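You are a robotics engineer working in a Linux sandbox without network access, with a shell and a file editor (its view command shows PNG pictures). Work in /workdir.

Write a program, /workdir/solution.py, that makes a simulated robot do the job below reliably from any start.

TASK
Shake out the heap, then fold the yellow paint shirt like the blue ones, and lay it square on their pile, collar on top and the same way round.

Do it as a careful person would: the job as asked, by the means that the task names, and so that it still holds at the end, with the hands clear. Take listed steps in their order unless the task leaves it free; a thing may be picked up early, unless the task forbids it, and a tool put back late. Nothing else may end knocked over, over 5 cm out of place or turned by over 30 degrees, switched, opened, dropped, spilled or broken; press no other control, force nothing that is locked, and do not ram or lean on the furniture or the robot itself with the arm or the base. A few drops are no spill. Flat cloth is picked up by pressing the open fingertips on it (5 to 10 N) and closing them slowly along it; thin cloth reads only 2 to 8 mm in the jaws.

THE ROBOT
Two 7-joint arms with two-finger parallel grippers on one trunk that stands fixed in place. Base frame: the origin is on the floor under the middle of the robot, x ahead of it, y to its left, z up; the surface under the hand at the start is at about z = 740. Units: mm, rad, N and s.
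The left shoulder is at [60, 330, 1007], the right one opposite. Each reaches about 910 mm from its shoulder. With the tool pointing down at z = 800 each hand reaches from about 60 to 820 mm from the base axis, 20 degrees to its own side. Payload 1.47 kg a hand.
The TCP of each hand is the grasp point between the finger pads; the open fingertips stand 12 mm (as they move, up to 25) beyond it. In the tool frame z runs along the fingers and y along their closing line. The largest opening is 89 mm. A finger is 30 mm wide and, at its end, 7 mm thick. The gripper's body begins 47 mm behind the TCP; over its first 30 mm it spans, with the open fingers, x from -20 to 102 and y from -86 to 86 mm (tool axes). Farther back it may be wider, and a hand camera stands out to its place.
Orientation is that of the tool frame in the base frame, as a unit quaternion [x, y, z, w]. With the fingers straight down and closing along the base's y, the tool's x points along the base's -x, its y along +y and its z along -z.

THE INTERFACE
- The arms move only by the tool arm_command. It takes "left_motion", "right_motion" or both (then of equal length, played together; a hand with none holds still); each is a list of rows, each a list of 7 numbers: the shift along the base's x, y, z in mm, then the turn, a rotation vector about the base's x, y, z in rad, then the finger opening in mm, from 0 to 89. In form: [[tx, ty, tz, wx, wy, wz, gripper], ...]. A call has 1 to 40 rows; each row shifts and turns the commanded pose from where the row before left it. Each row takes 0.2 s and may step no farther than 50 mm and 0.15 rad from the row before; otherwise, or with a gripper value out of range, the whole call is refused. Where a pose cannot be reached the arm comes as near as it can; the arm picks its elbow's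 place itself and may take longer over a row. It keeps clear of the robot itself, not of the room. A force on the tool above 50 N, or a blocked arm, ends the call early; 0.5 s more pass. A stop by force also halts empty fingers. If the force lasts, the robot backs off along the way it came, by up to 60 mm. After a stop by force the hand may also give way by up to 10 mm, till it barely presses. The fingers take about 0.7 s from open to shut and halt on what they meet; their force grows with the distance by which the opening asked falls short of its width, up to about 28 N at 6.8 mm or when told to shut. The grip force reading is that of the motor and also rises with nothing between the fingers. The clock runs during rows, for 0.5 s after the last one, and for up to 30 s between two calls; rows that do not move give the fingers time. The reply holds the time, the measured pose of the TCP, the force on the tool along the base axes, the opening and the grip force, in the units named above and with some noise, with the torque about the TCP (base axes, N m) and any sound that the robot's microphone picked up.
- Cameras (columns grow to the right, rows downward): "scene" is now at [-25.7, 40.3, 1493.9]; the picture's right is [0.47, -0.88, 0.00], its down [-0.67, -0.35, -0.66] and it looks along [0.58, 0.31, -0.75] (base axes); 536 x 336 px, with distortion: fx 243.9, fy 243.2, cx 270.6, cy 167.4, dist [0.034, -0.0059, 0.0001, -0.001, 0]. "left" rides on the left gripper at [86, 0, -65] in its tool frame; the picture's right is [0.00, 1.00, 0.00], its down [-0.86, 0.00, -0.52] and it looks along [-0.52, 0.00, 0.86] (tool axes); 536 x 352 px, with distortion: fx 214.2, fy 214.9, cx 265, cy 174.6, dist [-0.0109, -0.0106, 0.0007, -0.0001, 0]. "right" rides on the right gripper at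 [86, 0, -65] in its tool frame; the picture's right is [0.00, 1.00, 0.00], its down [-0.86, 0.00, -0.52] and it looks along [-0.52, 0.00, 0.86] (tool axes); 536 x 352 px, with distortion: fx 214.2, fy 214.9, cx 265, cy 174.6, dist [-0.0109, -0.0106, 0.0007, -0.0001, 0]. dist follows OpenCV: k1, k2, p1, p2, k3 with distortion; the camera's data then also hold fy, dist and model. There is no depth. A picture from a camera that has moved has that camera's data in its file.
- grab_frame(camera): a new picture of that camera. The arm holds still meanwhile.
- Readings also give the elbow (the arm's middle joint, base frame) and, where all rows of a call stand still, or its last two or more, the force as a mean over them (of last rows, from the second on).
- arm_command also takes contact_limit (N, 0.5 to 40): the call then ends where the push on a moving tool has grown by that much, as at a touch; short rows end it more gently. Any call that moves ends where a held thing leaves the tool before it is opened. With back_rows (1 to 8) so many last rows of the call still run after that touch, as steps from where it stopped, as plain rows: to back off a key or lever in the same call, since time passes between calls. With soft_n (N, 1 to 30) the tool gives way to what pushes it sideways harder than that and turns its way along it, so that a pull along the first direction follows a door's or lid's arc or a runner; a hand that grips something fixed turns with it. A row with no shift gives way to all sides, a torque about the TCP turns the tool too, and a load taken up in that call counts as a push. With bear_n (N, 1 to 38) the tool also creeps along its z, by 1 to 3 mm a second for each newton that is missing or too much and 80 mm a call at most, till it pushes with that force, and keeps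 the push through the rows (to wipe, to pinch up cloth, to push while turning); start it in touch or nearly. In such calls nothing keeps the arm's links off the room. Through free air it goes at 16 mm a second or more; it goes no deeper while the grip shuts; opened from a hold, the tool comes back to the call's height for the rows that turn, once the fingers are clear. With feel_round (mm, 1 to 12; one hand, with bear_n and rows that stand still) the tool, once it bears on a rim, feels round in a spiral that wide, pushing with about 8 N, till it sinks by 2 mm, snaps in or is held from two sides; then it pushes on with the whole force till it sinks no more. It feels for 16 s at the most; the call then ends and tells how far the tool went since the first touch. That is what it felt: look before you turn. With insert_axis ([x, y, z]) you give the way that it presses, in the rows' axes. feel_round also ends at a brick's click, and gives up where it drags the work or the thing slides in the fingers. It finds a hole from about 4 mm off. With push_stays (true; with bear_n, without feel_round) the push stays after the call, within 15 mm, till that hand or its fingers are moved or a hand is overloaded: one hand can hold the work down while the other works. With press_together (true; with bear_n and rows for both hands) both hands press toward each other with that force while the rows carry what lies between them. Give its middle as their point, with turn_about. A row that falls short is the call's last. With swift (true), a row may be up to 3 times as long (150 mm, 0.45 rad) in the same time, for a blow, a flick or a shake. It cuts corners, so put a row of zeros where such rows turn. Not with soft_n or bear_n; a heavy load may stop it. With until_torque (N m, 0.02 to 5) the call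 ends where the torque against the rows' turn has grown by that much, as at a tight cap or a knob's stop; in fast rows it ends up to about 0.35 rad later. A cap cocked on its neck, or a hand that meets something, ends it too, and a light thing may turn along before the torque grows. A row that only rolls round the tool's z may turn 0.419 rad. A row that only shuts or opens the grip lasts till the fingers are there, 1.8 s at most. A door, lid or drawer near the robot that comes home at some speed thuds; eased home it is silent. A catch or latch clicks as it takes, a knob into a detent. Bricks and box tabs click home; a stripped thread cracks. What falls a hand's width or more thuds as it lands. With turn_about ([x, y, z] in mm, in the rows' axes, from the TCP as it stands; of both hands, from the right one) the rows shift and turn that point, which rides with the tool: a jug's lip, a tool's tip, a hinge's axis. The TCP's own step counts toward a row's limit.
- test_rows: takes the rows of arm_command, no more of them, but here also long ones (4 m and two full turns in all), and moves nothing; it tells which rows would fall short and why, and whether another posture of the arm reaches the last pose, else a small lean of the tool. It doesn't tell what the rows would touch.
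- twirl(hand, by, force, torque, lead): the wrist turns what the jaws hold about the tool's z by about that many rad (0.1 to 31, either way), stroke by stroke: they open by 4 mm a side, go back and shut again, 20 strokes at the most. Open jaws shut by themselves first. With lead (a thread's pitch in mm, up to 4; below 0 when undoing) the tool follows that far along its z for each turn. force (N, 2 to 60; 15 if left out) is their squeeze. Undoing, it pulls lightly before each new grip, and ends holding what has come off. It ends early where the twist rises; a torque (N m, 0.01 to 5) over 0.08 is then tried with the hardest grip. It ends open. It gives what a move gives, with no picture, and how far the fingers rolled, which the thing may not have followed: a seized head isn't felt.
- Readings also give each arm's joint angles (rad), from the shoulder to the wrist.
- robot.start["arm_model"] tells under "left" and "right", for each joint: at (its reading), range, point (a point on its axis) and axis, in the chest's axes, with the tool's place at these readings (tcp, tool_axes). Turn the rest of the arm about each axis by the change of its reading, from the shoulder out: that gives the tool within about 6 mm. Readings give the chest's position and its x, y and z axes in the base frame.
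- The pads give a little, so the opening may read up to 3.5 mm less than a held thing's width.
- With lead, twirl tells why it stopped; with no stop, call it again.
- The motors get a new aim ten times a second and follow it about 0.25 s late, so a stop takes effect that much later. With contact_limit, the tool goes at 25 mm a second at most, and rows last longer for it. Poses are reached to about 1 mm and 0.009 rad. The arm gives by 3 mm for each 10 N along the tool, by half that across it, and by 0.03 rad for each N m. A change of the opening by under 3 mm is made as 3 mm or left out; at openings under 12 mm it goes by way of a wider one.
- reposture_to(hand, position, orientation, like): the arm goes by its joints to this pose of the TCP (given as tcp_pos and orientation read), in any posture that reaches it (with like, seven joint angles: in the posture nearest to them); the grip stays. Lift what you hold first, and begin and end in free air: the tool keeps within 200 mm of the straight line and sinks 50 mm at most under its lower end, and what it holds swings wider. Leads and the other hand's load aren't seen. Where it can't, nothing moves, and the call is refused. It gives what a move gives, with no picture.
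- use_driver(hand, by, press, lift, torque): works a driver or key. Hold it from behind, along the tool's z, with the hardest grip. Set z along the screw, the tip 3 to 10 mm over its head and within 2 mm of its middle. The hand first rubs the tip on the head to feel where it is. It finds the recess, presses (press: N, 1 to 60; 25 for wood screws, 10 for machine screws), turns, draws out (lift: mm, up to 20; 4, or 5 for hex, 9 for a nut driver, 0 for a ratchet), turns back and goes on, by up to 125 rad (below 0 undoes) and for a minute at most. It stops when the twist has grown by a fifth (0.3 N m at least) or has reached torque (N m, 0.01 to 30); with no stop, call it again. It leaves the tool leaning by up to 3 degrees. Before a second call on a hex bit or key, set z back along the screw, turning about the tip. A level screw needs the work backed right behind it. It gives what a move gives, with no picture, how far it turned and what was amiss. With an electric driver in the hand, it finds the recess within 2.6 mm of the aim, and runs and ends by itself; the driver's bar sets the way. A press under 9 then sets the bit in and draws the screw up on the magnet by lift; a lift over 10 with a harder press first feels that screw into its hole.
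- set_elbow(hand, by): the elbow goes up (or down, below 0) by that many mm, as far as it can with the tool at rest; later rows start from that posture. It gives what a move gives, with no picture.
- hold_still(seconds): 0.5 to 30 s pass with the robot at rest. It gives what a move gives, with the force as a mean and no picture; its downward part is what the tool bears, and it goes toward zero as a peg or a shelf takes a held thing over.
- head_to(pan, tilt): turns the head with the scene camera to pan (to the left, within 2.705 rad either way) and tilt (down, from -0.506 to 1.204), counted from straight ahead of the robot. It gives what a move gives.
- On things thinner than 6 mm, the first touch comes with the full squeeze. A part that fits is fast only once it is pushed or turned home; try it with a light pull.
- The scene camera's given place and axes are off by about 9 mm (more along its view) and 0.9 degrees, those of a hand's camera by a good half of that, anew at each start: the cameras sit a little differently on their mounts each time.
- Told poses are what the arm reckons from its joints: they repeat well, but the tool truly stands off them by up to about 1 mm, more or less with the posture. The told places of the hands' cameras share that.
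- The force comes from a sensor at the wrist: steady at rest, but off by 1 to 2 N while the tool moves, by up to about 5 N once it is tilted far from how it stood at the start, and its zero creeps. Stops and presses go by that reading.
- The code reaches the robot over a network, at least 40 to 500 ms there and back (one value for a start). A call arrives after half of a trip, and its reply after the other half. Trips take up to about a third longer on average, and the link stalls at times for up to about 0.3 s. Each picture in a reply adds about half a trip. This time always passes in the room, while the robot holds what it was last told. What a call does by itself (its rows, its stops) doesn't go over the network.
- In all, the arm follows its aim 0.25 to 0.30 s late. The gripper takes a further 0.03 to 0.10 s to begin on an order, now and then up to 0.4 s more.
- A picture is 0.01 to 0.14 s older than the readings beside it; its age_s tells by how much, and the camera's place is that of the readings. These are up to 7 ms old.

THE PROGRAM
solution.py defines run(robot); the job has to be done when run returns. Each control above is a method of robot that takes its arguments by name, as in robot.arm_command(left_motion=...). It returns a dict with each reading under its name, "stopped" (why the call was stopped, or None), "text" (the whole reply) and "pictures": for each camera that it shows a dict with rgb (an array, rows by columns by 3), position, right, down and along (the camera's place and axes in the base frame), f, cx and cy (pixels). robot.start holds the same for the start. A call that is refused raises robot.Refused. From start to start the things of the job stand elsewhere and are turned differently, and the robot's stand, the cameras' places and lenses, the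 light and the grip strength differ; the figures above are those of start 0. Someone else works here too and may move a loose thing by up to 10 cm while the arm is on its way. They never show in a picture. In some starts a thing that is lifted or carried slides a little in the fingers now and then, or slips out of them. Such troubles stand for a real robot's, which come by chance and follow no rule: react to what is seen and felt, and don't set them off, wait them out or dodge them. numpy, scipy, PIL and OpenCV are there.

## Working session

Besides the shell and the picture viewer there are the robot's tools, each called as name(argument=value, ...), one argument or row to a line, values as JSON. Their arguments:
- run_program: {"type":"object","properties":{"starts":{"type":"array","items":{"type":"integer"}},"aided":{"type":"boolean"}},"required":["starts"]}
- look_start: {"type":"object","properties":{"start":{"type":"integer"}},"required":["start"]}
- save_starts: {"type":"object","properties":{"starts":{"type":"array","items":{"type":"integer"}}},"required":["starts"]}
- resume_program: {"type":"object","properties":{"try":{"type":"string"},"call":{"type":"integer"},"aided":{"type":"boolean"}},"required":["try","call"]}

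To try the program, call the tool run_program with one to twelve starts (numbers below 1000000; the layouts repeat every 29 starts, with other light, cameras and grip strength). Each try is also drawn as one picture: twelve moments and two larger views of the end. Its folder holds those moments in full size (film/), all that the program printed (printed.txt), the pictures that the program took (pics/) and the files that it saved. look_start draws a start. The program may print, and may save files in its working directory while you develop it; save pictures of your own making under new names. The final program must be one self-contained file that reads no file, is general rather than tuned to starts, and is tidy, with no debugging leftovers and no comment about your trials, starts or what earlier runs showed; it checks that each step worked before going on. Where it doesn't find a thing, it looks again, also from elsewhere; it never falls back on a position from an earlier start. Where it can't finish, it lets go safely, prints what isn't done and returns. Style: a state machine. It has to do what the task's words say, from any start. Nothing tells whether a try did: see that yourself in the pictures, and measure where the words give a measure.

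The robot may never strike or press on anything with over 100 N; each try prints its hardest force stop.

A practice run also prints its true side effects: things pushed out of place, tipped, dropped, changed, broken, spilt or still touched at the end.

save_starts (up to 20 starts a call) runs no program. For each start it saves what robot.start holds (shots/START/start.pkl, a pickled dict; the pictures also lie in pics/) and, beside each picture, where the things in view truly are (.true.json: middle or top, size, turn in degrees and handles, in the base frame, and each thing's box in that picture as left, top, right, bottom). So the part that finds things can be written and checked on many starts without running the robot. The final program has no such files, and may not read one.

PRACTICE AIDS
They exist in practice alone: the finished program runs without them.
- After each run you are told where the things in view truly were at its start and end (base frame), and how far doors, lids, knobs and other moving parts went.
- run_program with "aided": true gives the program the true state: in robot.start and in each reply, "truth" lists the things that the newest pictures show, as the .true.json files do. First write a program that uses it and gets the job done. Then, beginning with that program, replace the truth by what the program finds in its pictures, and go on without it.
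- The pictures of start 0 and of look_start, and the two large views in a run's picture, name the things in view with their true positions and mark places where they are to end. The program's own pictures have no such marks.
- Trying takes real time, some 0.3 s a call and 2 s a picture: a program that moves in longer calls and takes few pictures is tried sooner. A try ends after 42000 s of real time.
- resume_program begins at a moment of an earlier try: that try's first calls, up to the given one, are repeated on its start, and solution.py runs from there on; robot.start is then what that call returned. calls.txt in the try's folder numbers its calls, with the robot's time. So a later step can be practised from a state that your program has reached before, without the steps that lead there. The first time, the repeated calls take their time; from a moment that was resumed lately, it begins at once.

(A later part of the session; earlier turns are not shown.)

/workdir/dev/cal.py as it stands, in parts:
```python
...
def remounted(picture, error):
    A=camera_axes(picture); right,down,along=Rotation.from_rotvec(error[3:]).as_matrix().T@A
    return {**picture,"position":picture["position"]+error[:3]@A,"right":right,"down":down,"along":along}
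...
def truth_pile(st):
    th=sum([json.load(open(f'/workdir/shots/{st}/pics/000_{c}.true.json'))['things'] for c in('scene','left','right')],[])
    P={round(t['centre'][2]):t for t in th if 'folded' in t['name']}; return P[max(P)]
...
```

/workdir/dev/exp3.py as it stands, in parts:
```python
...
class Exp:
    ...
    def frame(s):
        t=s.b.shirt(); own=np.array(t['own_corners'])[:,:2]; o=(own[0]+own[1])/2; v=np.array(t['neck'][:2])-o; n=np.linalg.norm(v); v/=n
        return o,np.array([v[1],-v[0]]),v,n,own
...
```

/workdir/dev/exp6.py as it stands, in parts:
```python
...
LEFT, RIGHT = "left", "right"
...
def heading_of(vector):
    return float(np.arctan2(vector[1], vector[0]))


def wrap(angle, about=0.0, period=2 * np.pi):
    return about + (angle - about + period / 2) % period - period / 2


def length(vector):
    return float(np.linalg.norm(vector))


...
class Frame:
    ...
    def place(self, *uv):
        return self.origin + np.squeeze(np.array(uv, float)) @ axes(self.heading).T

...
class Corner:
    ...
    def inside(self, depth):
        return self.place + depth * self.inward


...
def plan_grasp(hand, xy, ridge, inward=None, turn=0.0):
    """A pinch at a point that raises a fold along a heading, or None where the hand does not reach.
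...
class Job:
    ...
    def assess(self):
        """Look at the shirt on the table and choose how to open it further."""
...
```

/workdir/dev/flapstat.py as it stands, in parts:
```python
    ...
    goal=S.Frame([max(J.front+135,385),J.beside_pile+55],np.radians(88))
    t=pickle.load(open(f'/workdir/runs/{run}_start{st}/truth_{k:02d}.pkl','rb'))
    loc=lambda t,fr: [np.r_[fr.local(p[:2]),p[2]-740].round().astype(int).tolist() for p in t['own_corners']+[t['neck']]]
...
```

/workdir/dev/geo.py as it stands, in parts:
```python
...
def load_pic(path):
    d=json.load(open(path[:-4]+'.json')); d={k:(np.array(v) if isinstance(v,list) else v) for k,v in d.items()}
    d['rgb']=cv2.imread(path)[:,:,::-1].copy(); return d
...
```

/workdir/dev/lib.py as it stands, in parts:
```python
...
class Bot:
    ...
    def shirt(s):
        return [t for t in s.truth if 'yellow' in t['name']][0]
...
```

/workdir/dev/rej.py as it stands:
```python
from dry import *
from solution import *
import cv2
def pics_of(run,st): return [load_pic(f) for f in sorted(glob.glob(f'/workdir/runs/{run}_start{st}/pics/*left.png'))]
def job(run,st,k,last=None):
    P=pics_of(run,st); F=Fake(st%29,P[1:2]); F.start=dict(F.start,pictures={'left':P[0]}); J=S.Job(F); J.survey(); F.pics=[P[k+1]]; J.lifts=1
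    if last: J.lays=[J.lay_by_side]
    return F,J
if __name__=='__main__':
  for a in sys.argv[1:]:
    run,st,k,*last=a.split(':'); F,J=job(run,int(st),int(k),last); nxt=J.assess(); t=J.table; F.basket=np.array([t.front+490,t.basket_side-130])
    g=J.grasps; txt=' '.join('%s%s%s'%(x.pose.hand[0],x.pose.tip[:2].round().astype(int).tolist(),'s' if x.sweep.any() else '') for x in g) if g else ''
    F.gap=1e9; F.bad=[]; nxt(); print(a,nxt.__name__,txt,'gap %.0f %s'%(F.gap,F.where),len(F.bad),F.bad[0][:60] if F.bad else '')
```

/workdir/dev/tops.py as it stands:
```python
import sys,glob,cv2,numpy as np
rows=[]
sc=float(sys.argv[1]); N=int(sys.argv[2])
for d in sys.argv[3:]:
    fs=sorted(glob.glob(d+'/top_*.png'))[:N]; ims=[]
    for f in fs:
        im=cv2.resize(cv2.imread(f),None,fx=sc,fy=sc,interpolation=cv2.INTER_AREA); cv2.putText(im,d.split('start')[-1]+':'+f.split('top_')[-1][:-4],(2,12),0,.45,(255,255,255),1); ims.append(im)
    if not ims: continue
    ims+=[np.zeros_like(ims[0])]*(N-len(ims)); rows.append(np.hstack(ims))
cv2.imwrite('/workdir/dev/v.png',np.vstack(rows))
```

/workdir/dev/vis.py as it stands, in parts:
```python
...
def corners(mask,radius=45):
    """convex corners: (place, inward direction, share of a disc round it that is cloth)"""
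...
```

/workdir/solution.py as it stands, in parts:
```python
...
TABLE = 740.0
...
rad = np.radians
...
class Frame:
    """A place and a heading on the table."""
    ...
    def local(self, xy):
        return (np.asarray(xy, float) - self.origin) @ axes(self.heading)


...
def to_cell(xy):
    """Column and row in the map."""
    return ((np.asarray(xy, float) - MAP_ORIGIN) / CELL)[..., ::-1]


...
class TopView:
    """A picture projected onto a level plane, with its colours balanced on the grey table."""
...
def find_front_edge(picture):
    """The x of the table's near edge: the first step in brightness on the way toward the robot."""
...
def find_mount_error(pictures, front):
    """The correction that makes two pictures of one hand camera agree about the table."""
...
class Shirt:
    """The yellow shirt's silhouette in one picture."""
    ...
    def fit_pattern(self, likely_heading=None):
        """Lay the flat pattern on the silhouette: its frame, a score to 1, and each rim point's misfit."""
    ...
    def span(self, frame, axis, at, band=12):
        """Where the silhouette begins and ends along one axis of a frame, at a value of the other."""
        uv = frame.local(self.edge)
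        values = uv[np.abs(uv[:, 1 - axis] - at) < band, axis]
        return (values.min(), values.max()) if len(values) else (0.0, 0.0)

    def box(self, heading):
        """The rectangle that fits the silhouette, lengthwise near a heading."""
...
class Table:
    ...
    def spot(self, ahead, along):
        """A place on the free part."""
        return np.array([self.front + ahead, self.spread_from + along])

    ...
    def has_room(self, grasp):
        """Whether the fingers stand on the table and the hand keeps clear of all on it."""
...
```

View /workdir/dev/v.png

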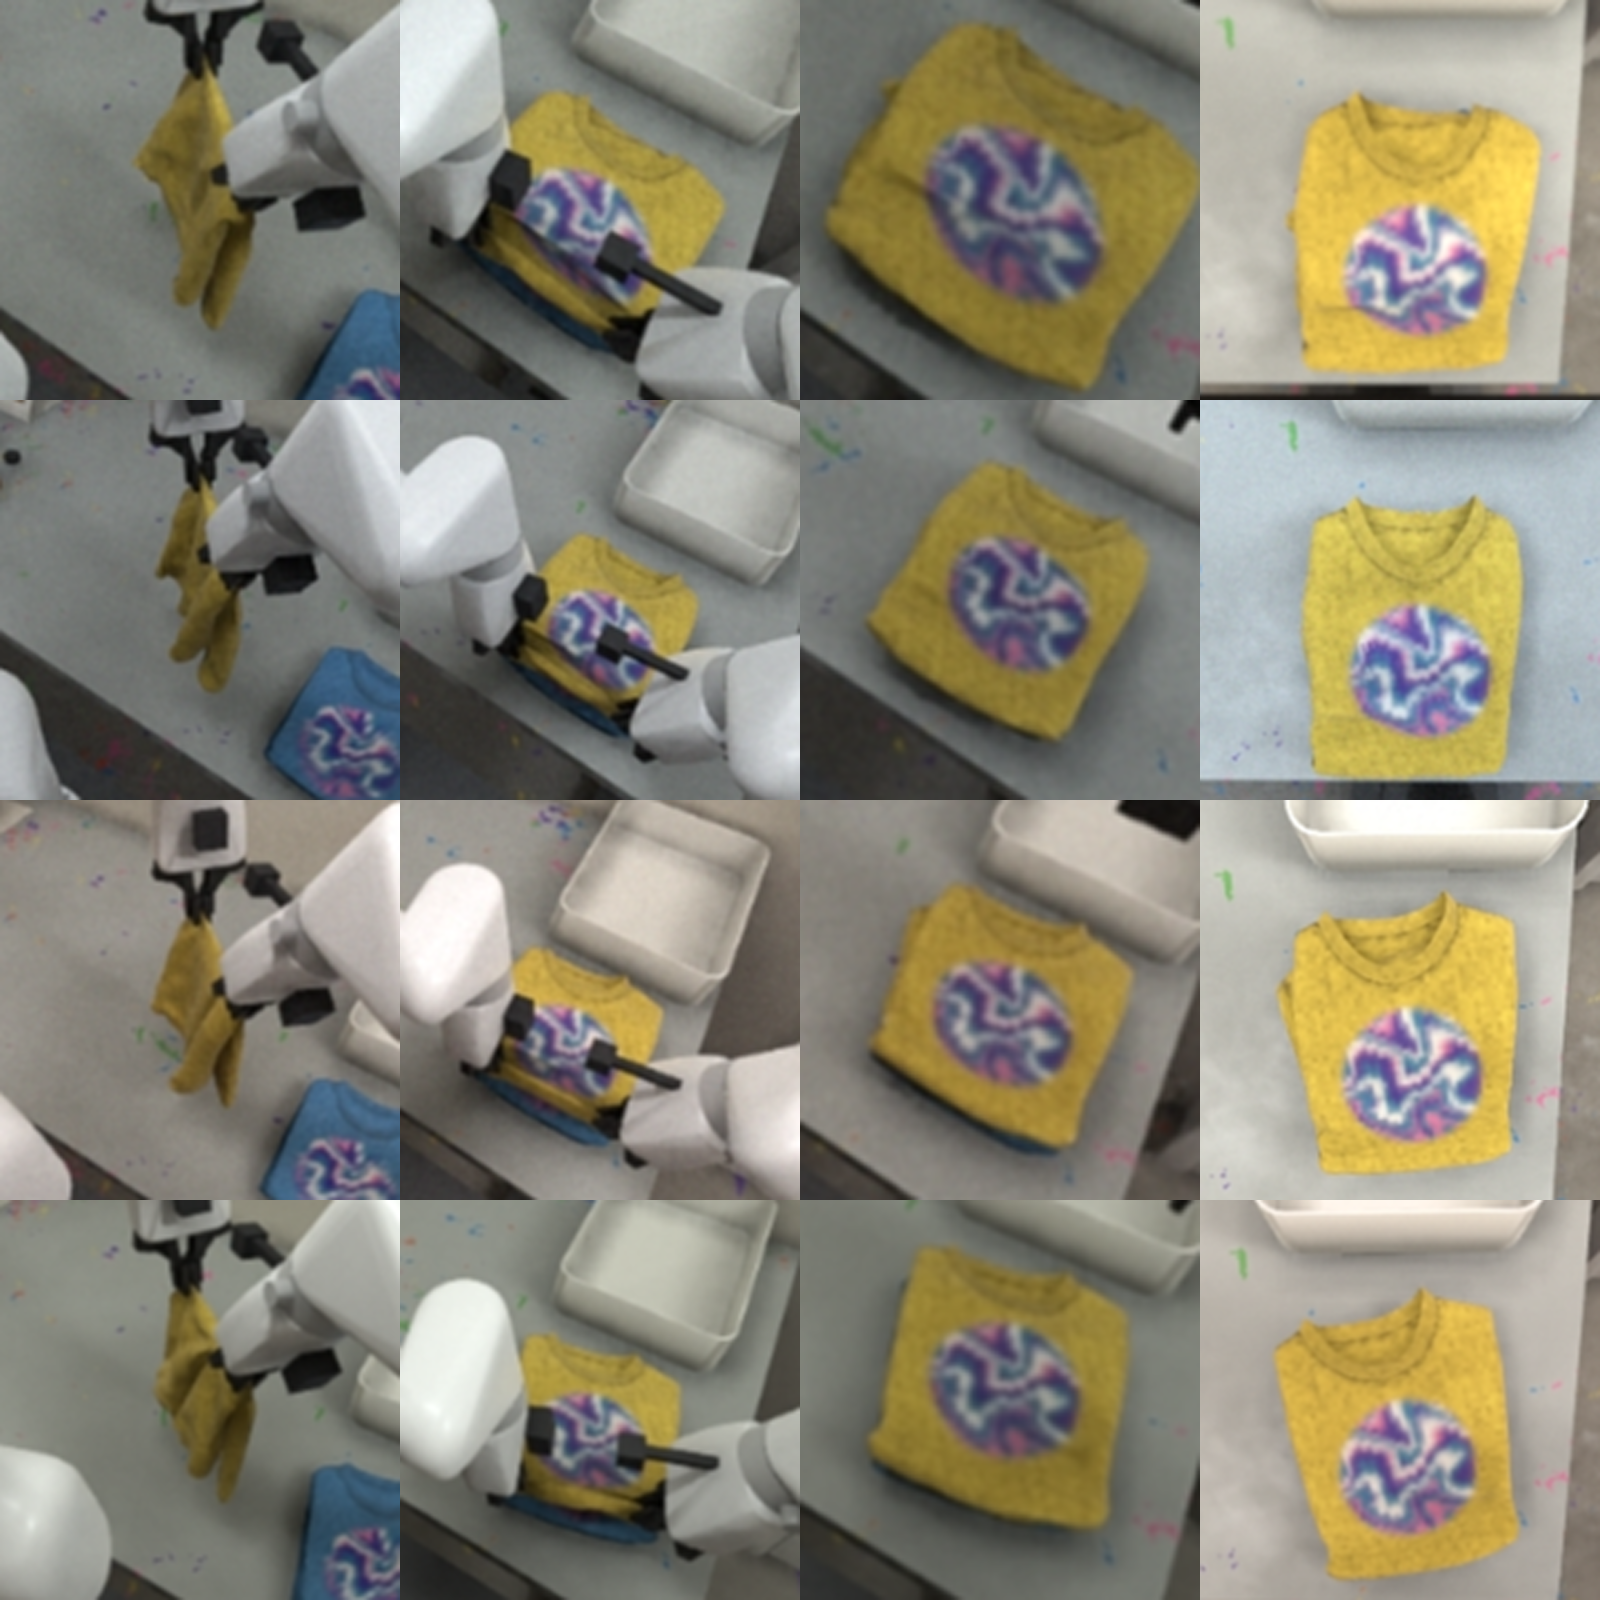

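```bash
cd /workdir; cat > dev/fin.py <<'EOF'
import sys,glob,re,pickle,json; sys.path[:0]=['/workdir/dev','/workdir']
import numpy as np
from solution import Frame,rad
from cal import truth_pile
for d in sys.argv[1:]:
    st=int(d.split('start')[-1]); T=truth_pile(st%29); F=Frame(T['centre'][:2],rad(T['yaw']+90))
    for k in re.findall(r'## <(\d+)> stacked',open(d+'/detail.txt').read()):
        t=pickle.load(open(d+f'/truth_{int(k):02d}.pkl','rb'))
        L=lambda P:[[*F.local(p[:2]).round().astype(int).tolist(),int(p[2])-740] for p in P]
        print(st,'y%.0f'%T['centre'][1],'c',F.local(t['centre'][:2]).round(),'corners',L(t['corners']),'\n      own',L(t['own_corners']),'neck',L([t['neck']]),t['top_z'])
EOF
python3 dev/fin.py runs/010_start{74,80,81,54,56,82,63,50} runs/009_start{39,41,48,57}; python3 -c "
import json
for t in (lambda j: j if isinstance(j,list) else j.get('things',j))(json.load(open('/workdir/shots/16/pics/000_scene.true.json'))):
    if 'blue' in t['name'] or 'pile' in t['name']: print(t)"; grep -n "def truth_pile" -A6 dev/cal.py
```

```text
74 y-79 c [ -0. -14.] corners [[-97, -108, 51], [86, -112, 51], [93, 105, 46], [-69, 117, 53]] 
      own [[-98, 36, 6], [72, 50, 43], [-35, 36, 61], [35, 35, 57]] neck [[7, 116, 41]] 814.0
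80 y-25 c [  1. -13.] corners [[89, -101, 60], [102, 91, 57], [-103, 94, 46], [-87, -115, 63]] 
      own [[-80, 65, 46], [52, 63, 46], [-15, 67, 44], [30, 15, 46]] neck [[-17, 110, 43]] 818.0
81 y89 c [  0. -16.] corners [[-88, -112, 58], [91, -106, 63], [99, 108, 32], [-97, 92, 54]] 
      own [[-88, 23, 48], [72, 43, 49], [-24, 75, 49], [16, 19, 48]] neck [[-9, 114, 41]] 819.0
54 y-27 c [ -0. -21.] corners [[90, -111, 54], [101, 92, 49], [-80, 92, 52], [-88, -124, 61]] 
      own [[-80, 30, 54], [62, 62, 43], [-23, 50, 50], [23, -3, 56]] neck [[3, 103, 43]] 820.0
56 y72 c [ -5. -20.] corners [[-91, -120, 65], [78, -117, 64], [79, 106, 47], [-88, 102, 50]] 
      own [[-75, 35, 51], [44, 51, 43], [-41, 37, 56], [2, 2, 56]] neck [[-2, 111, 43]] 818.0
82 y-112 c [  8. -17.] corners [[88, -105, 66], [121, 88, 14], [-77, 98, 54], [-95, -104, 46]] 
      own [[-74, 26, 48], [85, 34, 49], [31, 89, 49], [12, 38, 52]] neck [[-5, 113, 44]] 821.0
63 y17 c [  1. -14.] corners [[-83, -111, 60], [94, -102, 61], [105, 84, 49], [-90, 97, 50]] 
      own [[-112, 55, 32], [48, 65, 43], [-28, 51, 61], [26, 8, 57]] neck [[-3, 103, 43]] 820.0
50 y-24 c [ -1. -19.] corners [[85, -112, 49], [106, 85, 44], [-77, 101, 49], [-92, -108, 64]] 
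      own [[-95, 66, 44], [51, 29, 59], [-5, 44, 60], [22, 6, 50]] neck [[3, 101, 43]] 818.0
39 y15 c [ -6. -11.] corners [[-86, -111, 61], [86, -101, 61], [93, 100, 44], [-93, 101, 51]] 
      own [[-111, 65, 38], [52, 68, 48], [-32, 65, 53], [25, 2, 56]] neck [[-16, 109, 43]] 815.0
41 y35 c [ -1. -12.] corners [[-93, -104, 57], [80, -112, 60], [107, 92, 40], [-88, 106, 48]] 
      own [[-55, 79, 45], [60, 54, 50], [-28, 60, 57], [28, 7, 59]] neck [[-1, 112, 43]] 814.0
48 y-38 c [  0. -17.] corners [[85, -110, 54], [94, 93, 48], [-86, 92, 48], [-87, -105, 54]] 
      own [[-69, 58, 51], [45, 38, 53], [-34, 48, 69], [27, -4, 67]] neck [[-2, 99, 43]] 819.0
57 y-84 c [ -2. -19.] corners [[82, -112, 61], [94, 90, 48], [-72, 103, 55], [-98, -98, 60]] 
      own [[-58, 67, 43], [63, 56, 43], [-30, 30, 67], [27, -4, 47]] neck [[4, 97, 43]] 819.0
38:def truth_pile(st):
39-    th=sum([json.load(open(f'/workdir/shots/{st}/pics/000_{c}.true.json'))['things'] for c in('scene','left','right')],[])
40-    P={round(t['centre'][2]):t for t in th if 'folded' in t['name']}; return P[max(P)]
41-if __name__=='__main__':
42-  for run in sys.argv[1:]:
43-   for d in sorted(glob.glob(f'/workdir/runs/{run}_start*')):
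44-    st=int(d.split('start')[-1]); fs=sorted(glob.glob(d+'/pics/*left.png')); P=[load_pic(f) for f in fs]
```

```bash
cd /workdir; python3 -c "
import json
for t in json.load(open('/workdir/shots/16/pics/000_scene.true.json'))['things']:
    if 'folded' in t['name']: print(t)
j=json.load(open('/workdir/shots/16/pics/000_scene.true.json')); print({k:v for k,v in j.items() if k!='things'})"; cat > dev/pileview.py <<'EOF'
import sys,glob,re,pickle; sys.path[:0]=['/workdir/dev','/workdir']
import numpy as np,cv2
from geo import load_pic
from solution import *
from cal import truth_pile
def rect(p,F,h,R=160,sc=1.0):
    # top view in the pile's frame
    v=TopView(p,TABLE+h); u=np.arange(-R,R,1/sc); U,Vv=np.meshgrid(u,-u); xy=F.origin+U[...,None]*F.u+Vv[...,None]*F.v; c=to_cell(xy).astype(np.float32)
    im=cv2.remap(v.rgb[:,:,::-1].copy(),c[...,0],c[...,1],cv2.INTER_CUBIC)
    P=lambda a,b:(int((a+R)*sc),int((R-b)*sc))
    cv2.rectangle(im,P(-94.5,114.5),P(94.5,-114.5),(0,0,255),1); return im
if __name__=='__main__':
  ims=[]
  for d in sys.argv[1:]:
    before=d.endswith('b'); d=d.rstrip('b')
    st=int(d.split('start')[-1]); T=truth_pile(st%29); F=Frame(T['centre'][:2],rad(T['yaw']+90)); P=[load_pic(f) for f in sorted(glob.glob(d+'/pics/*left.png'))]
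    e=find_mount_error(P[:2],find_front_edge(P[1])); ks=re.findall(r'## <(\d+)> (?:parcel)' if before else r'## <(\d+)> stacked',open(d+'/detail.txt').read())
    for k in ks[-1:]:
        im=rect(remounted(P[int(k)+1],e),F,38 if before else 54); cv2.putText(im,f'{st}:{k}',(3,15),0,.5,(0,0,0)); ims.append(im)
  n=4; ims+=[ims[0]*0]*(-len(ims)%n); cv2.imwrite('/workdir/dev/v.png',np.vstack([np.hstack(ims[i:i+n]) for i in range(0,len(ims),n)]))
EOF
python3 dev/pileview.py runs/010_start{81b,56b,74,80,81,54,56,82,63,50} runs/009_start{39,41}
```

```text
{'name': 'folded paint shirt', 'centre': [457.0, -79.0, 771.0], 'size': [189.0, 229.0, 21.0], 'yaw': -80.0, 'tilt': 0, 'foot_top_z': [761.0, 782.0], 'box': [348, 202, 413, 277]}
{'name': 'folded paint shirt', 'centre': [467.0, -67.0, 750.0], 'size': [189.0, 229.0, 21.0], 'yaw': -82.0, 'tilt': 0, 'foot_top_z': [738.0, 762.0], 'box': [343, 205, 404, 277]}
{'time_s': 0.0}
```

View /workdir/dev/v.png

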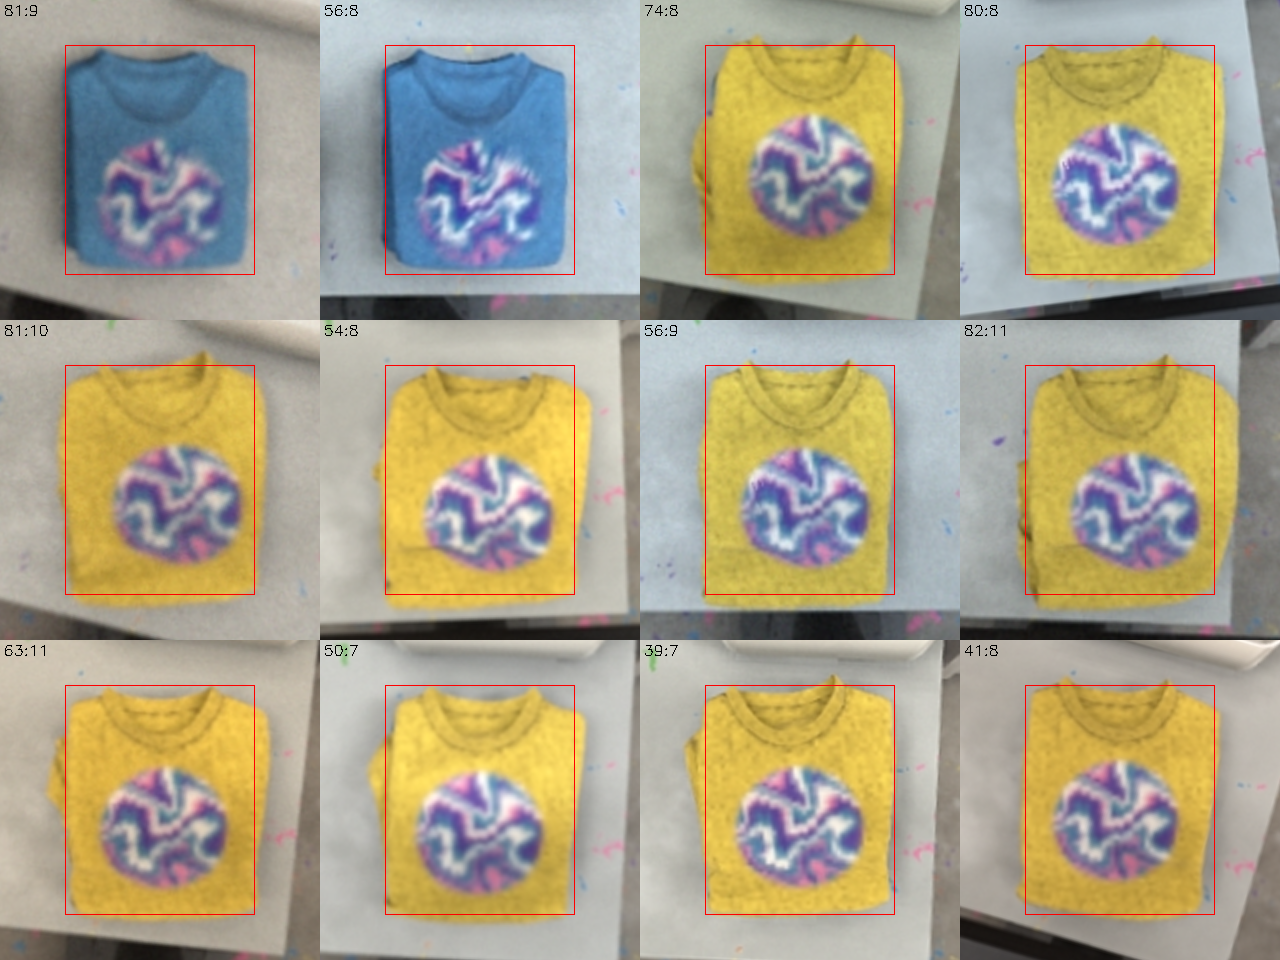

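```bash
cd /workdir; cat > dev/stagev.py <<'EOF'
import sys,glob,re,pickle; sys.path[:0]=['/workdir/dev','/workdir']
import numpy as np,cv2
from geo import load_pic
from solution import *
def rect(p,F,h,t,U=150,V0=-30,V1=450,sc=.8):
    v=TopView(p,TABLE+h); Uu,Vv=np.meshgrid(np.arange(-U,U,1/sc),np.arange(V1,V0,-1/sc)); xy=F.origin+Uu[...,None]*F.u+Vv[...,None]*F.v; c=to_cell(xy).astype(np.float32)
    im=cv2.remap(v.rgb[:,:,::-1].copy(),c[...,0],c[...,1],cv2.INTER_CUBIC)
    for q in t['own_corners']:
        a,b=F.local(q[:2]); cv2.circle(im,(int((a+U)*sc),int((V1-b)*sc)),2,(255,0,255),-1)
    return im
R=[[],[]]
for d in sys.argv[1:]:
    st=int(d.split('start')[-1]); P=[load_pic(f) for f in sorted(glob.glob(d+'/pics/*left.png'))]
    e=find_mount_error(P[:2],find_front_edge(P[1])); txt=open(d+'/detail.txt').read(); s=''
    for i,(kind,h,V1) in enumerate((('strip',10,450),('parcel',14,260))):
        k=int(re.findall(r'## <(\d+)> '+kind,txt)[-1]); p=remounted(P[k+1],e); sh=Shirt(p,TABLE+h); b=sh.box(rad(88)); t=pickle.load(open(d+f'/truth_{k:02d}.pkl','rb'))
        im=rect(p,b.frame,h,t,V1=V1); cv2.putText(im,f'{st}',(3,15),0,.5,(0,0,0)); R[i].append(im)
        s+=' %s W%s H%s'%(kind[0],[int(np.ptp(sh.span(b.frame,0,v,5))) for v in ((15,60,120,210,300,370) if i==0 else (25,110,180))],[b.frame.local(q[:2]).round().astype(int).tolist() for q in sorted(t['own_corners'][:2],key=lambda q:q[0])])
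    print(st,s)
cv2.imwrite('/workdir/dev/v.png',np.vstack([np.hstack(r) for r in R]))
EOF
python3 dev/stagev.py runs/009_start{41,48,57} runs/010_start{56,80};python3 dev/stagev.py runs/010_start{74,81,54,82,63,50} runs/009_start39
```

```text
41  s W[185, 178, 182, 182, 184, 186] H[[-43, -7], [50, -22]] p W[179, 184, 188] H[[-40, 190], [52, 156]]
48  s W[176, 168, 176, 178, 178, 183] H[[-29, 8], [54, -20]] p W[179, 179, 179] H[[-41, 196], [41, 216]]
57  s W[178, 178, 184, 178, 180, 176] H[[-35, 0], [37, -2]] p W[186, 188, 180] H[[-46, 197], [41, 203]]
56  s W[182, 185, 183, 170, 180, 176] H[[-34, -8], [50, -6]] p W[186, 190, 180] H[[-22, 184], [62, 172]]
80  s W[184, 188, 192, 187, 190, 188] H[[-46, 4], [50, -5]] p W[180, 186, 186] H[[-39, 182], [57, 203]]
74  s W[186, 190, 186, 179, 176, 168] H[[-51, -10], [55, -6]] p W[182, 182, 186] H[[-50, 178], [89, 190]]
81  s W[170, 174, 181, 171, 184, 189] H[[-44, 11], [62, -3]] p W[187, 198, 188] H[[-40, 171], [72, 183]]
54  s W[178, 182, 185, 182, 188, 185] H[[-40, -2], [38, 8]] p W[190, 194, 197] H[[-27, 190], [55, 171]]
82  s W[163, 181, 180, 176, 185, 188] H[[-47, 8], [43, 13]] p W[180, 196, 189] H[[-27, 182], [62, 179]]
63  s W[178, 182, 184, 180, 182, 186] H[[-31, 0], [47, -6]] p W[178, 186, 186] H[[-24, 195], [53, 199]]
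50  s W[176, 170, 174, 176, 176, 178] H[[-31, 17], [44, -10]] p W[178, 177, 179] H[[-41, 175], [56, 188]]
39  s W[184, 182, 184, 178, 176, 172] H[[-40, 7], [42, 2]] p W[183, 184, 184] H[[-34, 196], [48, 202]]
```

View /workdir/dev/v.png

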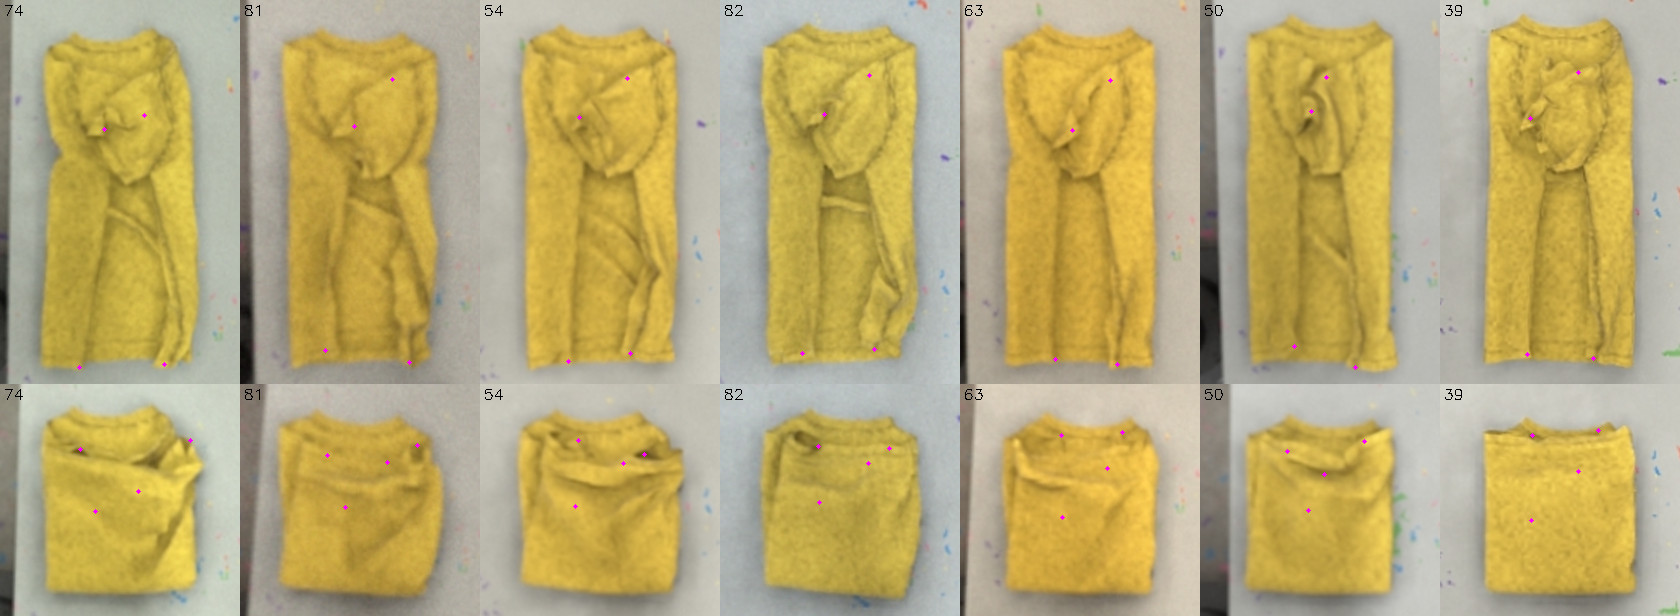

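```bash
cd /workdir; cat > dev/flatv.py <<'EOF'
import sys,glob,re,pickle; sys.path[:0]=['/workdir/dev','/workdir']
import numpy as np,cv2
from geo import load_pic
from solution import *
ims=[]
for d in sys.argv[1:]:
    st=int(d.split('start')[-1]); P=[load_pic(f) for f in sorted(glob.glob(d+'/pics/*left.png'))]
    e=find_mount_error(P[:2],find_front_edge(P[1])); txt=open(d+'/detail.txt').read()
    k=int(re.findall(r'## <(\d+)> strip',txt)[-1])-1; p=remounted(P[k+1],e); sh=Shirt(p); F,sc_,_=sh.fit_pattern(rad(88)); t=pickle.load(open(d+f'/truth_{k:02d}.pkl','rb'))
    sc=.8; Uu,Vv=np.meshgrid(np.arange(-120,270,1/sc),np.arange(450,-30,-1/sc)); xy=F.origin+Uu[...,None]*F.u+Vv[...,None]*F.v; c=to_cell(xy).astype(np.float32)
    im=cv2.remap(sh.view.rgb[:,:,::-1].copy(),c[...,0],c[...,1],cv2.INTER_CUBIC); cv2.putText(im,f'{st}',(3,15),0,.5,(0,0,0)); ims.append(im)
    m=re.search(r'##  fold_far_side\n(.*?)##  fold_in_half',txt[txt.index('## <%d>'%k):],re.S).group(1); r=[l for l in m.split('\n') if l.startswith('      r')]
    print(st,re.findall(r'##  (lay_by_\w+|smooth|shake)\n',txt[:txt.index('## <%d>'%k)])[-4:],F.origin.round(),'top',t['top_z'],[F.local(q[:2]).round().astype(int).tolist() for q in t['own_corners'][:2]],r[1][6:70])
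n=5; ims+=[ims[0]*0]*(-len(ims)%n); cv2.imwrite('/workdir/dev/v.png',np.vstack([np.hstack(ims[i:i+n]) for i in range(0,len(ims),n)]))
EOF
python3 dev/flatv.py runs/010_start{74,81,54,82,50,63,80,56} runs/009_start{39,41}
```

```text
74 ['lay_by_ends', 'lay_by_side', 'smooth', 'lay_by_side'] [443. 182.] top 777.0 [[145, 14], [-52, 7]] r [570.3, 234.8, 770.3] F [0.6, -0.5, 6.3] w 2.5 20.8 q [0.61, 1
81 ['lay_by_side', 'lay_by_side', 'smooth', 'lay_by_side'] [356. 249.] top 778.0 [[146, 22], [-27, 23]] r [489.4, 289.8, 769.7] F [0.6, -0.2, 6.8] w 3.5 28.1 q [1.04, 1
54 ['lay_by_ends', 'lay_by_side', 'smooth', 'lay_by_side'] [371. 180.] top 773.0 [[163, 22], [-34, 7]] r [519.0, 215.7, 768.6] F [1.3, 0.0, 6.4] w 2.3 27.8 q [0.73, 1.
82 ['lay_by_side', 'lay_by_side', 'smooth', 'lay_by_side'] [357. 180.] top 767.0 [[146, 21], [-38, 13]] r [488.8, 210.5, 766.7] F [1.2, -0.4, 7.3] w 2.4 25.0 q [0.79, 1
50 ['shake', 'lay_by_ends', 'lay_by_side', 'lay_by_side'] [416. 179.] top 780.0 [[152, -2], [-37, 17]] r [551.3, 204.6, 769.2] F [1.6, -0.4, 7.3] w 2.9 28.1 q [0.81, 1
63 ['lay_by_ends', 'lay_by_side', 'lay_by_side', 'lay_by_side'] [387. 186.] top 766.0 [[142, 6], [-30, 8]] r [516.4, 217.4, 768.4] F [1.2, -0.1, 6.6] w 2.4 23.7 q [0.73, 1
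80 ['lay_by_ends', 'lay_by_side', 'smooth', 'lay_by_side'] [377. 191.] top 768.0 [[147, 12], [-43, 13]] r [508.7, 222.4, 767.9] F [1.2, 0.6, 6.5] w 2.4 21.6 q [0.67, 1.
56 ['lay_by_side', 'lay_by_side', 'lay_by_side', 'lay_by_side'] [378. 214.] top 788.0 [[156, 12], [-32, 4]] r [510.0, 268.5, 769.4] F [1.1, -0.2, 6.5] w 2.3 25.0 q [0.81, 1
39 ['shake', 'lay_by_ends', 'lay_by_side', 'lay_by_side'] [385. 180.] top 775.0 [[144, 7], [-39, 10]] r [515.5, 210.9, 767.5] F [1.3, 0.0, 6.5] w 2.3 28.3 q [0.74, 1.
41 ['lay_by_ends', 'lay_by_ends', 'lay_by_side', 'lay_by_side'] [387. 219.] top 771.0 [[152, 5], [-51, 6]] r [519.3, 258.5, 770.0] F [1.1, -0.3, 6.7] w 3.2 27.9 q [0.67, 1
```

View /workdir/dev/v.png

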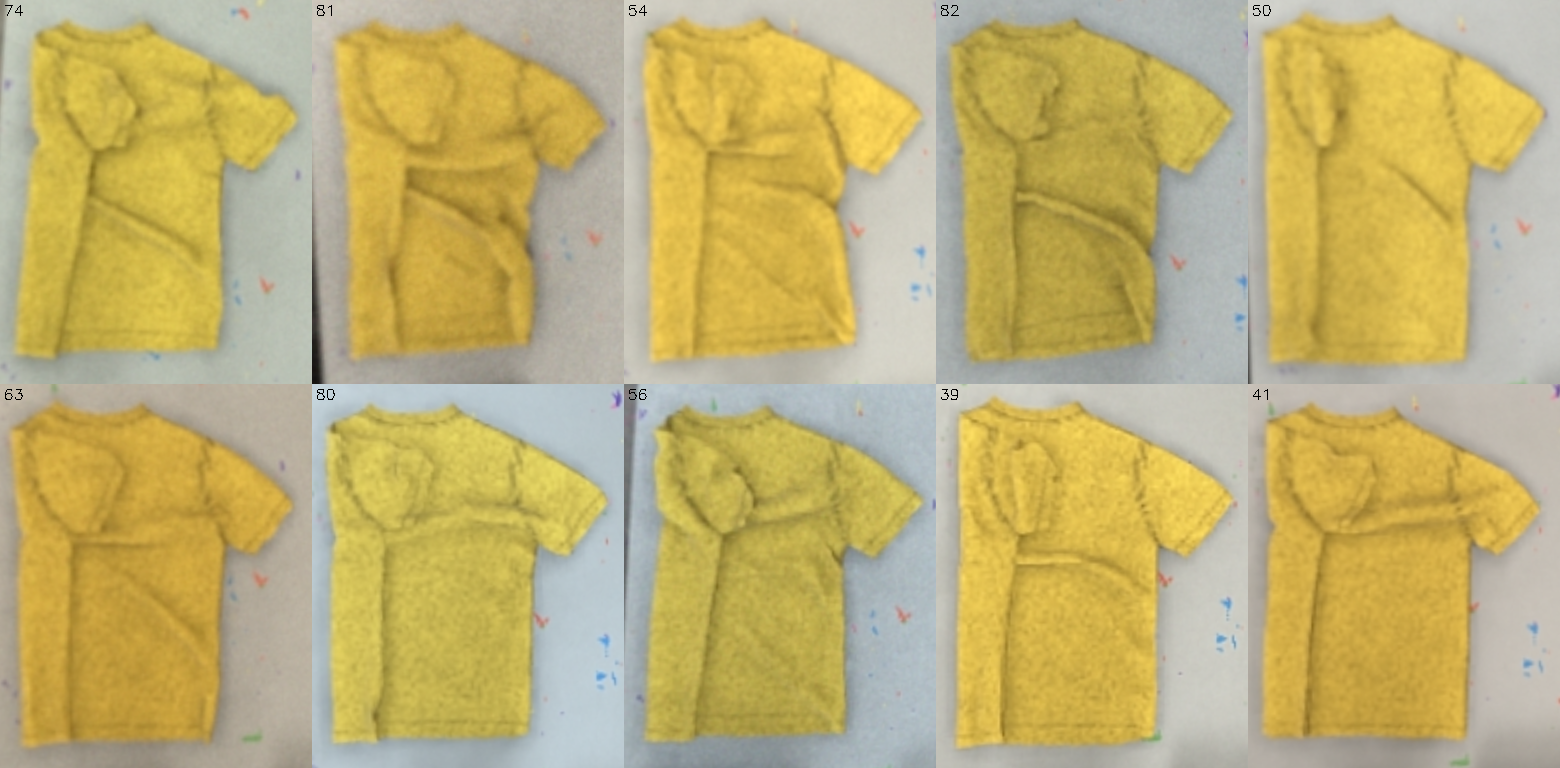

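```bash
cd /workdir; grep -h "## *table" runs/010_start{72,84,30,81}/detail.txt | cut -c1-200; for s in 72 84 30 81; do tail -1 runs/010_start$s/printed.txt | cut -c1-250; done; python3 dev/tops.py 0.42 7 runs/010_start{72,84,30,81}
```

```text
##  table {'front': 248.0, 'pile': [431.0, 127.0], 'basket_side': 134.0, 'woodwork_side': 820.0, 'spread_from': 296.0, 'fold_from': 284.0}
##  table {'front': 198.0, 'pile': [374.0, 91.0], 'basket_side': 130.0, 'woodwork_side': 816.0, 'spread_from': 289.0, 'fold_from': 277.0}
##  table {'front': 188.0, 'pile': [359.0, 66.0], 'basket_side': 74.0, 'woodwork_side': 780.0, 'spread_from': 255.0, 'fold_from': 243.0}
##  table {'front': 254.0, 'pile': [422.0, 91.0], 'basket_side': 112.0, 'woodwork_side': 822.0, 'spread_from': 282.0, 'fold_from': 270.0}
survey shake_out shake shake_out shake shake_out shake shake_out shake shake_out shake shake_out shake shake_out shake shake_out shake shake_out shake shake_out shake give_up
survey shake_out shake shake_out shake shake_out shake shake_out shake shake_out shake shake_out shake shake_out shake shake_out shake shake_out shake shake_out shake give_up
survey shake_out shake shake_out shake shake_out shake shake_out shake shake_out shake shake_out shake lay_by_ends lay_by_side smooth give_up
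survey shake_out shake shake_out shake lay_by_ends lay_by_side lay_by_side smooth lay_by_side fold_far_side fold_in_half stack hanging laid inspect
```

View /workdir/dev/v.png

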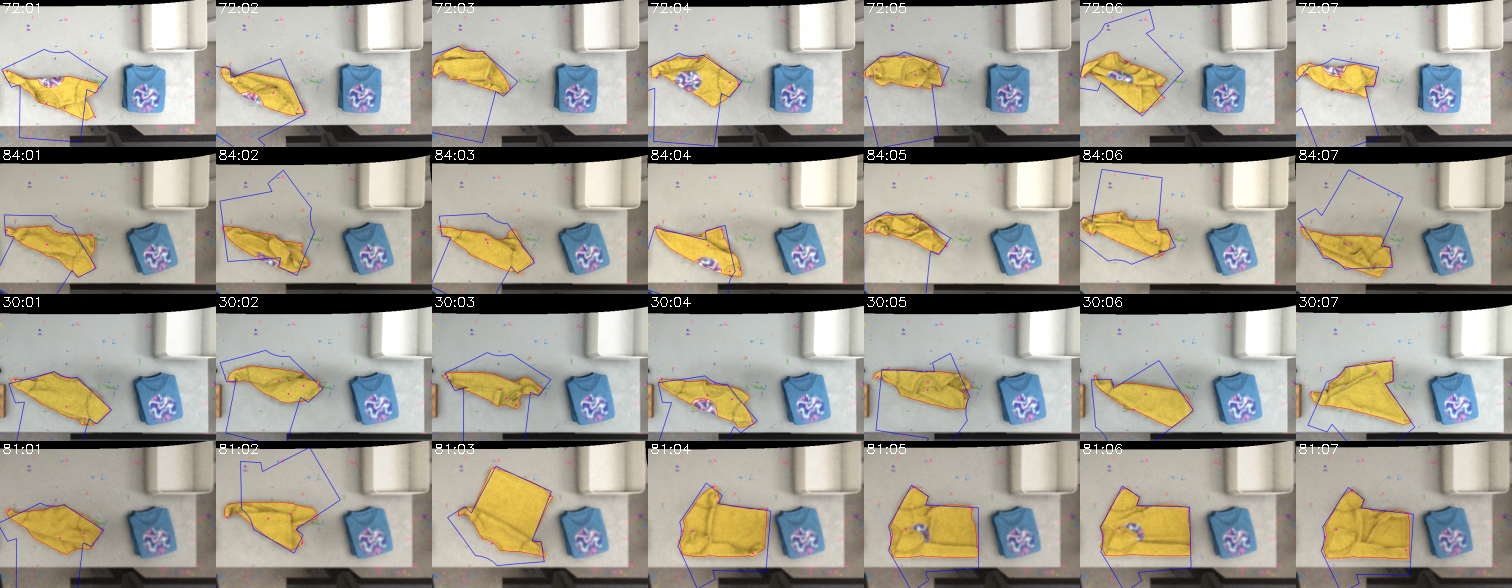

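```bash
cd /workdir/dev; cat > why2.py <<'EOF'
from rej import *
for a in sys.argv[1:]:
    run,st,k=a.split(':'); F,J=job(run,int(st),int(k)); nxt=J.assess(); t=J.table; C=J.shirt.corners[:7]
    l=max(C,key=lambda c:c.place[1]); r=max(C,key=lambda c:length(c.place-l.place)); turn=wrap(rad(75)-heading_of(l.place-r.place))
    ok=lambda h,c:''.join('-' if not (g:=plan_grasp(h,c.inside(d),heading_of(c.inward),turn=turn)) else 'Y' if t.has_room(g) else 'n' for d in (22,38))
    print(a,nxt.__name__[:9],'L',l.place.round(),ok(LEFT,l),'R',r.place.round(),ok(RIGHT,r),'len %.0f'%length(l.place-r.place),'pile side %.0f wood %.0f'%(t.spread_from-72,t.woodwork_side),'tailaim',t.spot(140,25).round())
EOF
python3 why2.py 010:72:{1,2,3,4,5,6,7} 010:84:{1,2,3,4,5} 010:30:{1,2,3,4,5,6} 010:81:1 010:{63,50,54,56,74,80,82,67}:1; python3 - <<'EOF'
import sys,json,glob; sys.path[:0]=['/workdir/dev','/workdir']
import cv2,numpy as np
for t in json.load(open('/workdir/shots/14/pics/000_scene.true.json'))['things']: print({k:t[k] for k in ('name','centre','size') if k in t})
a=cv2.imread('/workdir/shots/14/pics/000_scene.png'); b=cv2.imread('/workdir/shots/1/pics/000_scene.png'); cv2.imwrite('/workdir/dev/v.png',cv2.resize(np.hstack([a,b]),None,fx=1.4,fy=1.4))
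EOF
```

```text
010:72:1 shake_out L [510. 780.] nn R [296. 354.] YY len 477 pile side 226 wood 822 tailaim [388. 323.]
010:72:2 shake_out L [529. 770.] nn R [318. 376.] YY len 447 pile side 227 wood 822 tailaim [388. 324.]
010:72:3 shake_out L [484. 794.] nn R [416. 432.] -- len 368 pile side 227 wood 822 tailaim [388. 324.]
010:72:4 shake_out L [532. 784.] nn R [440. 362.] YY len 432 pile side 227 wood 822 tailaim [388. 324.]
010:72:5 shake_out L [482. 792.] nn R [440. 426.] -- len 369 pile side 227 wood 822 tailaim [388. 324.]
010:72:6 shake_out L [482. 791.] nn R [471. 388.] -- len 403 pile side 227 wood 822 tailaim [388. 324.]
010:72:7 shake_out L [493. 791.] nn R [449. 421.] -- len 372 pile side 227 wood 822 tailaim [388. 324.]
010:84:1 shake_out L [466. 776.] nn R [273. 348.] YY len 470 pile side 215 wood 820 tailaim [338. 312.]
010:84:2 shake_out L [468. 768.] nn R [292. 352.] YY len 451 pile side 215 wood 818 tailaim [338. 312.]
010:84:3 shake_out L [468. 770.] nn R [308. 316.] YY len 481 pile side 216 wood 820 tailaim [338. 313.]
010:84:4 shake_out L [470. 758.] nn R [233. 352.] YY len 470 pile side 215 wood 820 tailaim [338. 312.]
010:84:5 shake_out L [440. 792.] nn R [382. 404.] Y- len 392 pile side 215 wood 818 tailaim [338. 312.]
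010:30:1 shake_out L [441. 743.] nn R [293. 278.] YY len 488 pile side 177 wood 776 tailaim [328. 274.]
010:30:2 shake_out L [430. 736.] nn R [392. 294.] YY len 443 pile side 178 wood 776 tailaim [328. 275.]
010:30:3 shake_out L [458. 748.] nn R [394. 272.] YY len 480 pile side 178 wood 776 tailaim [328. 275.]
010:30:4 shake_out L [435. 744.] nn R [228. 296.] YY len 494 pile side 177 wood 776 tailaim [328. 274.]
010:30:5 shake_out L [452. 752.] nn R [412. 288.] YY len 465 pile side 179 wood 778 tailaim [328. 276.]
010:30:6 lay_by_en L [460. 730.] nn R [301. 262.] YY len 494 pile side 180 wood 778 tailaim [328. 277.]
010:81:1 shake_out L [522. 766.] nn R [410. 314.] YY len 466 pile side 210 wood 822 tailaim [394. 307.]
010:63:1 lay_by_en L [524. 684.] YY R [303. 333.] YY len 415 pile side 127 wood 824 tailaim [398. 224.]
010:50:1 lay_by_en L [565. 619.] YY R [455. 185.] YY len 448 pile side 78 wood 774 tailaim [430. 175.]
010:54:1 lay_by_en L [462. 642.] YY R [332. 174.] YY len 486 pile side 78 wood 774 tailaim [342. 175.]
010:56:1 lay_by_en L [504. 726.] YY R [315. 286.] YY len 479 pile side 170 wood 824 tailaim [384. 267.]
010:74:1 lay_by_en L [566. 640.] nY R [384. 196.] YY len 480 pile side 78 wood 720 tailaim [444. 175.]
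010:80:1 lay_by_en L [467. 648.] YY R [242. 226.] YY len 478 pile side 85 wood 770 tailaim [346. 182.]
010:82:1 lay_by_en L [469. 637.] nY R [282. 192.] YY len 482 pile side 78 wood 724 tailaim [346. 175.]
010:67:1 lay_by_en L [628. 632.] YY R [412. 220.] YY len 465 pile side 78 wood 754 tailaim [496. 175.]
{'name': 'yellow paint shirt', 'centre': [522.0, 411.0, 772.0]}
{'name': 'folded paint shirt', 'centre': [425.0, 120.0, 771.0], 'size': [189.0, 229.0, 21.0]}
{'name': 'folded paint shirt', 'centre': [435.0, 121.0, 750.0], 'size': [189.0, 229.0, 21.0]}
{'name': 'thin pin', 'centre': [336.0, 835.0, 774.0], 'size': [12.0, 12.0, 61.0]}
{'name': 'thick pin', 'centre': [375.0, 836.0, 774.0], 'size': [12.0, 12.0, 61.0]}
{'name': 'thick pin', 'centre': [414.0, 835.0, 774.0], 'size': [12.0, 12.0, 61.0]}
{'name': 'thin pin', 'centre': [415.0, 876.0, 774.0], 'size': [12.0, 12.0, 61.0]}
{'name': 'thin pin', 'centre': [455.0, 876.0, 774.0], 'size': [12.0, 12.0, 61.0]}
{'name': 'thick pin', 'centre': [335.0, 876.0, 774.0], 'size': [12.0, 12.0, 61.0]}
```

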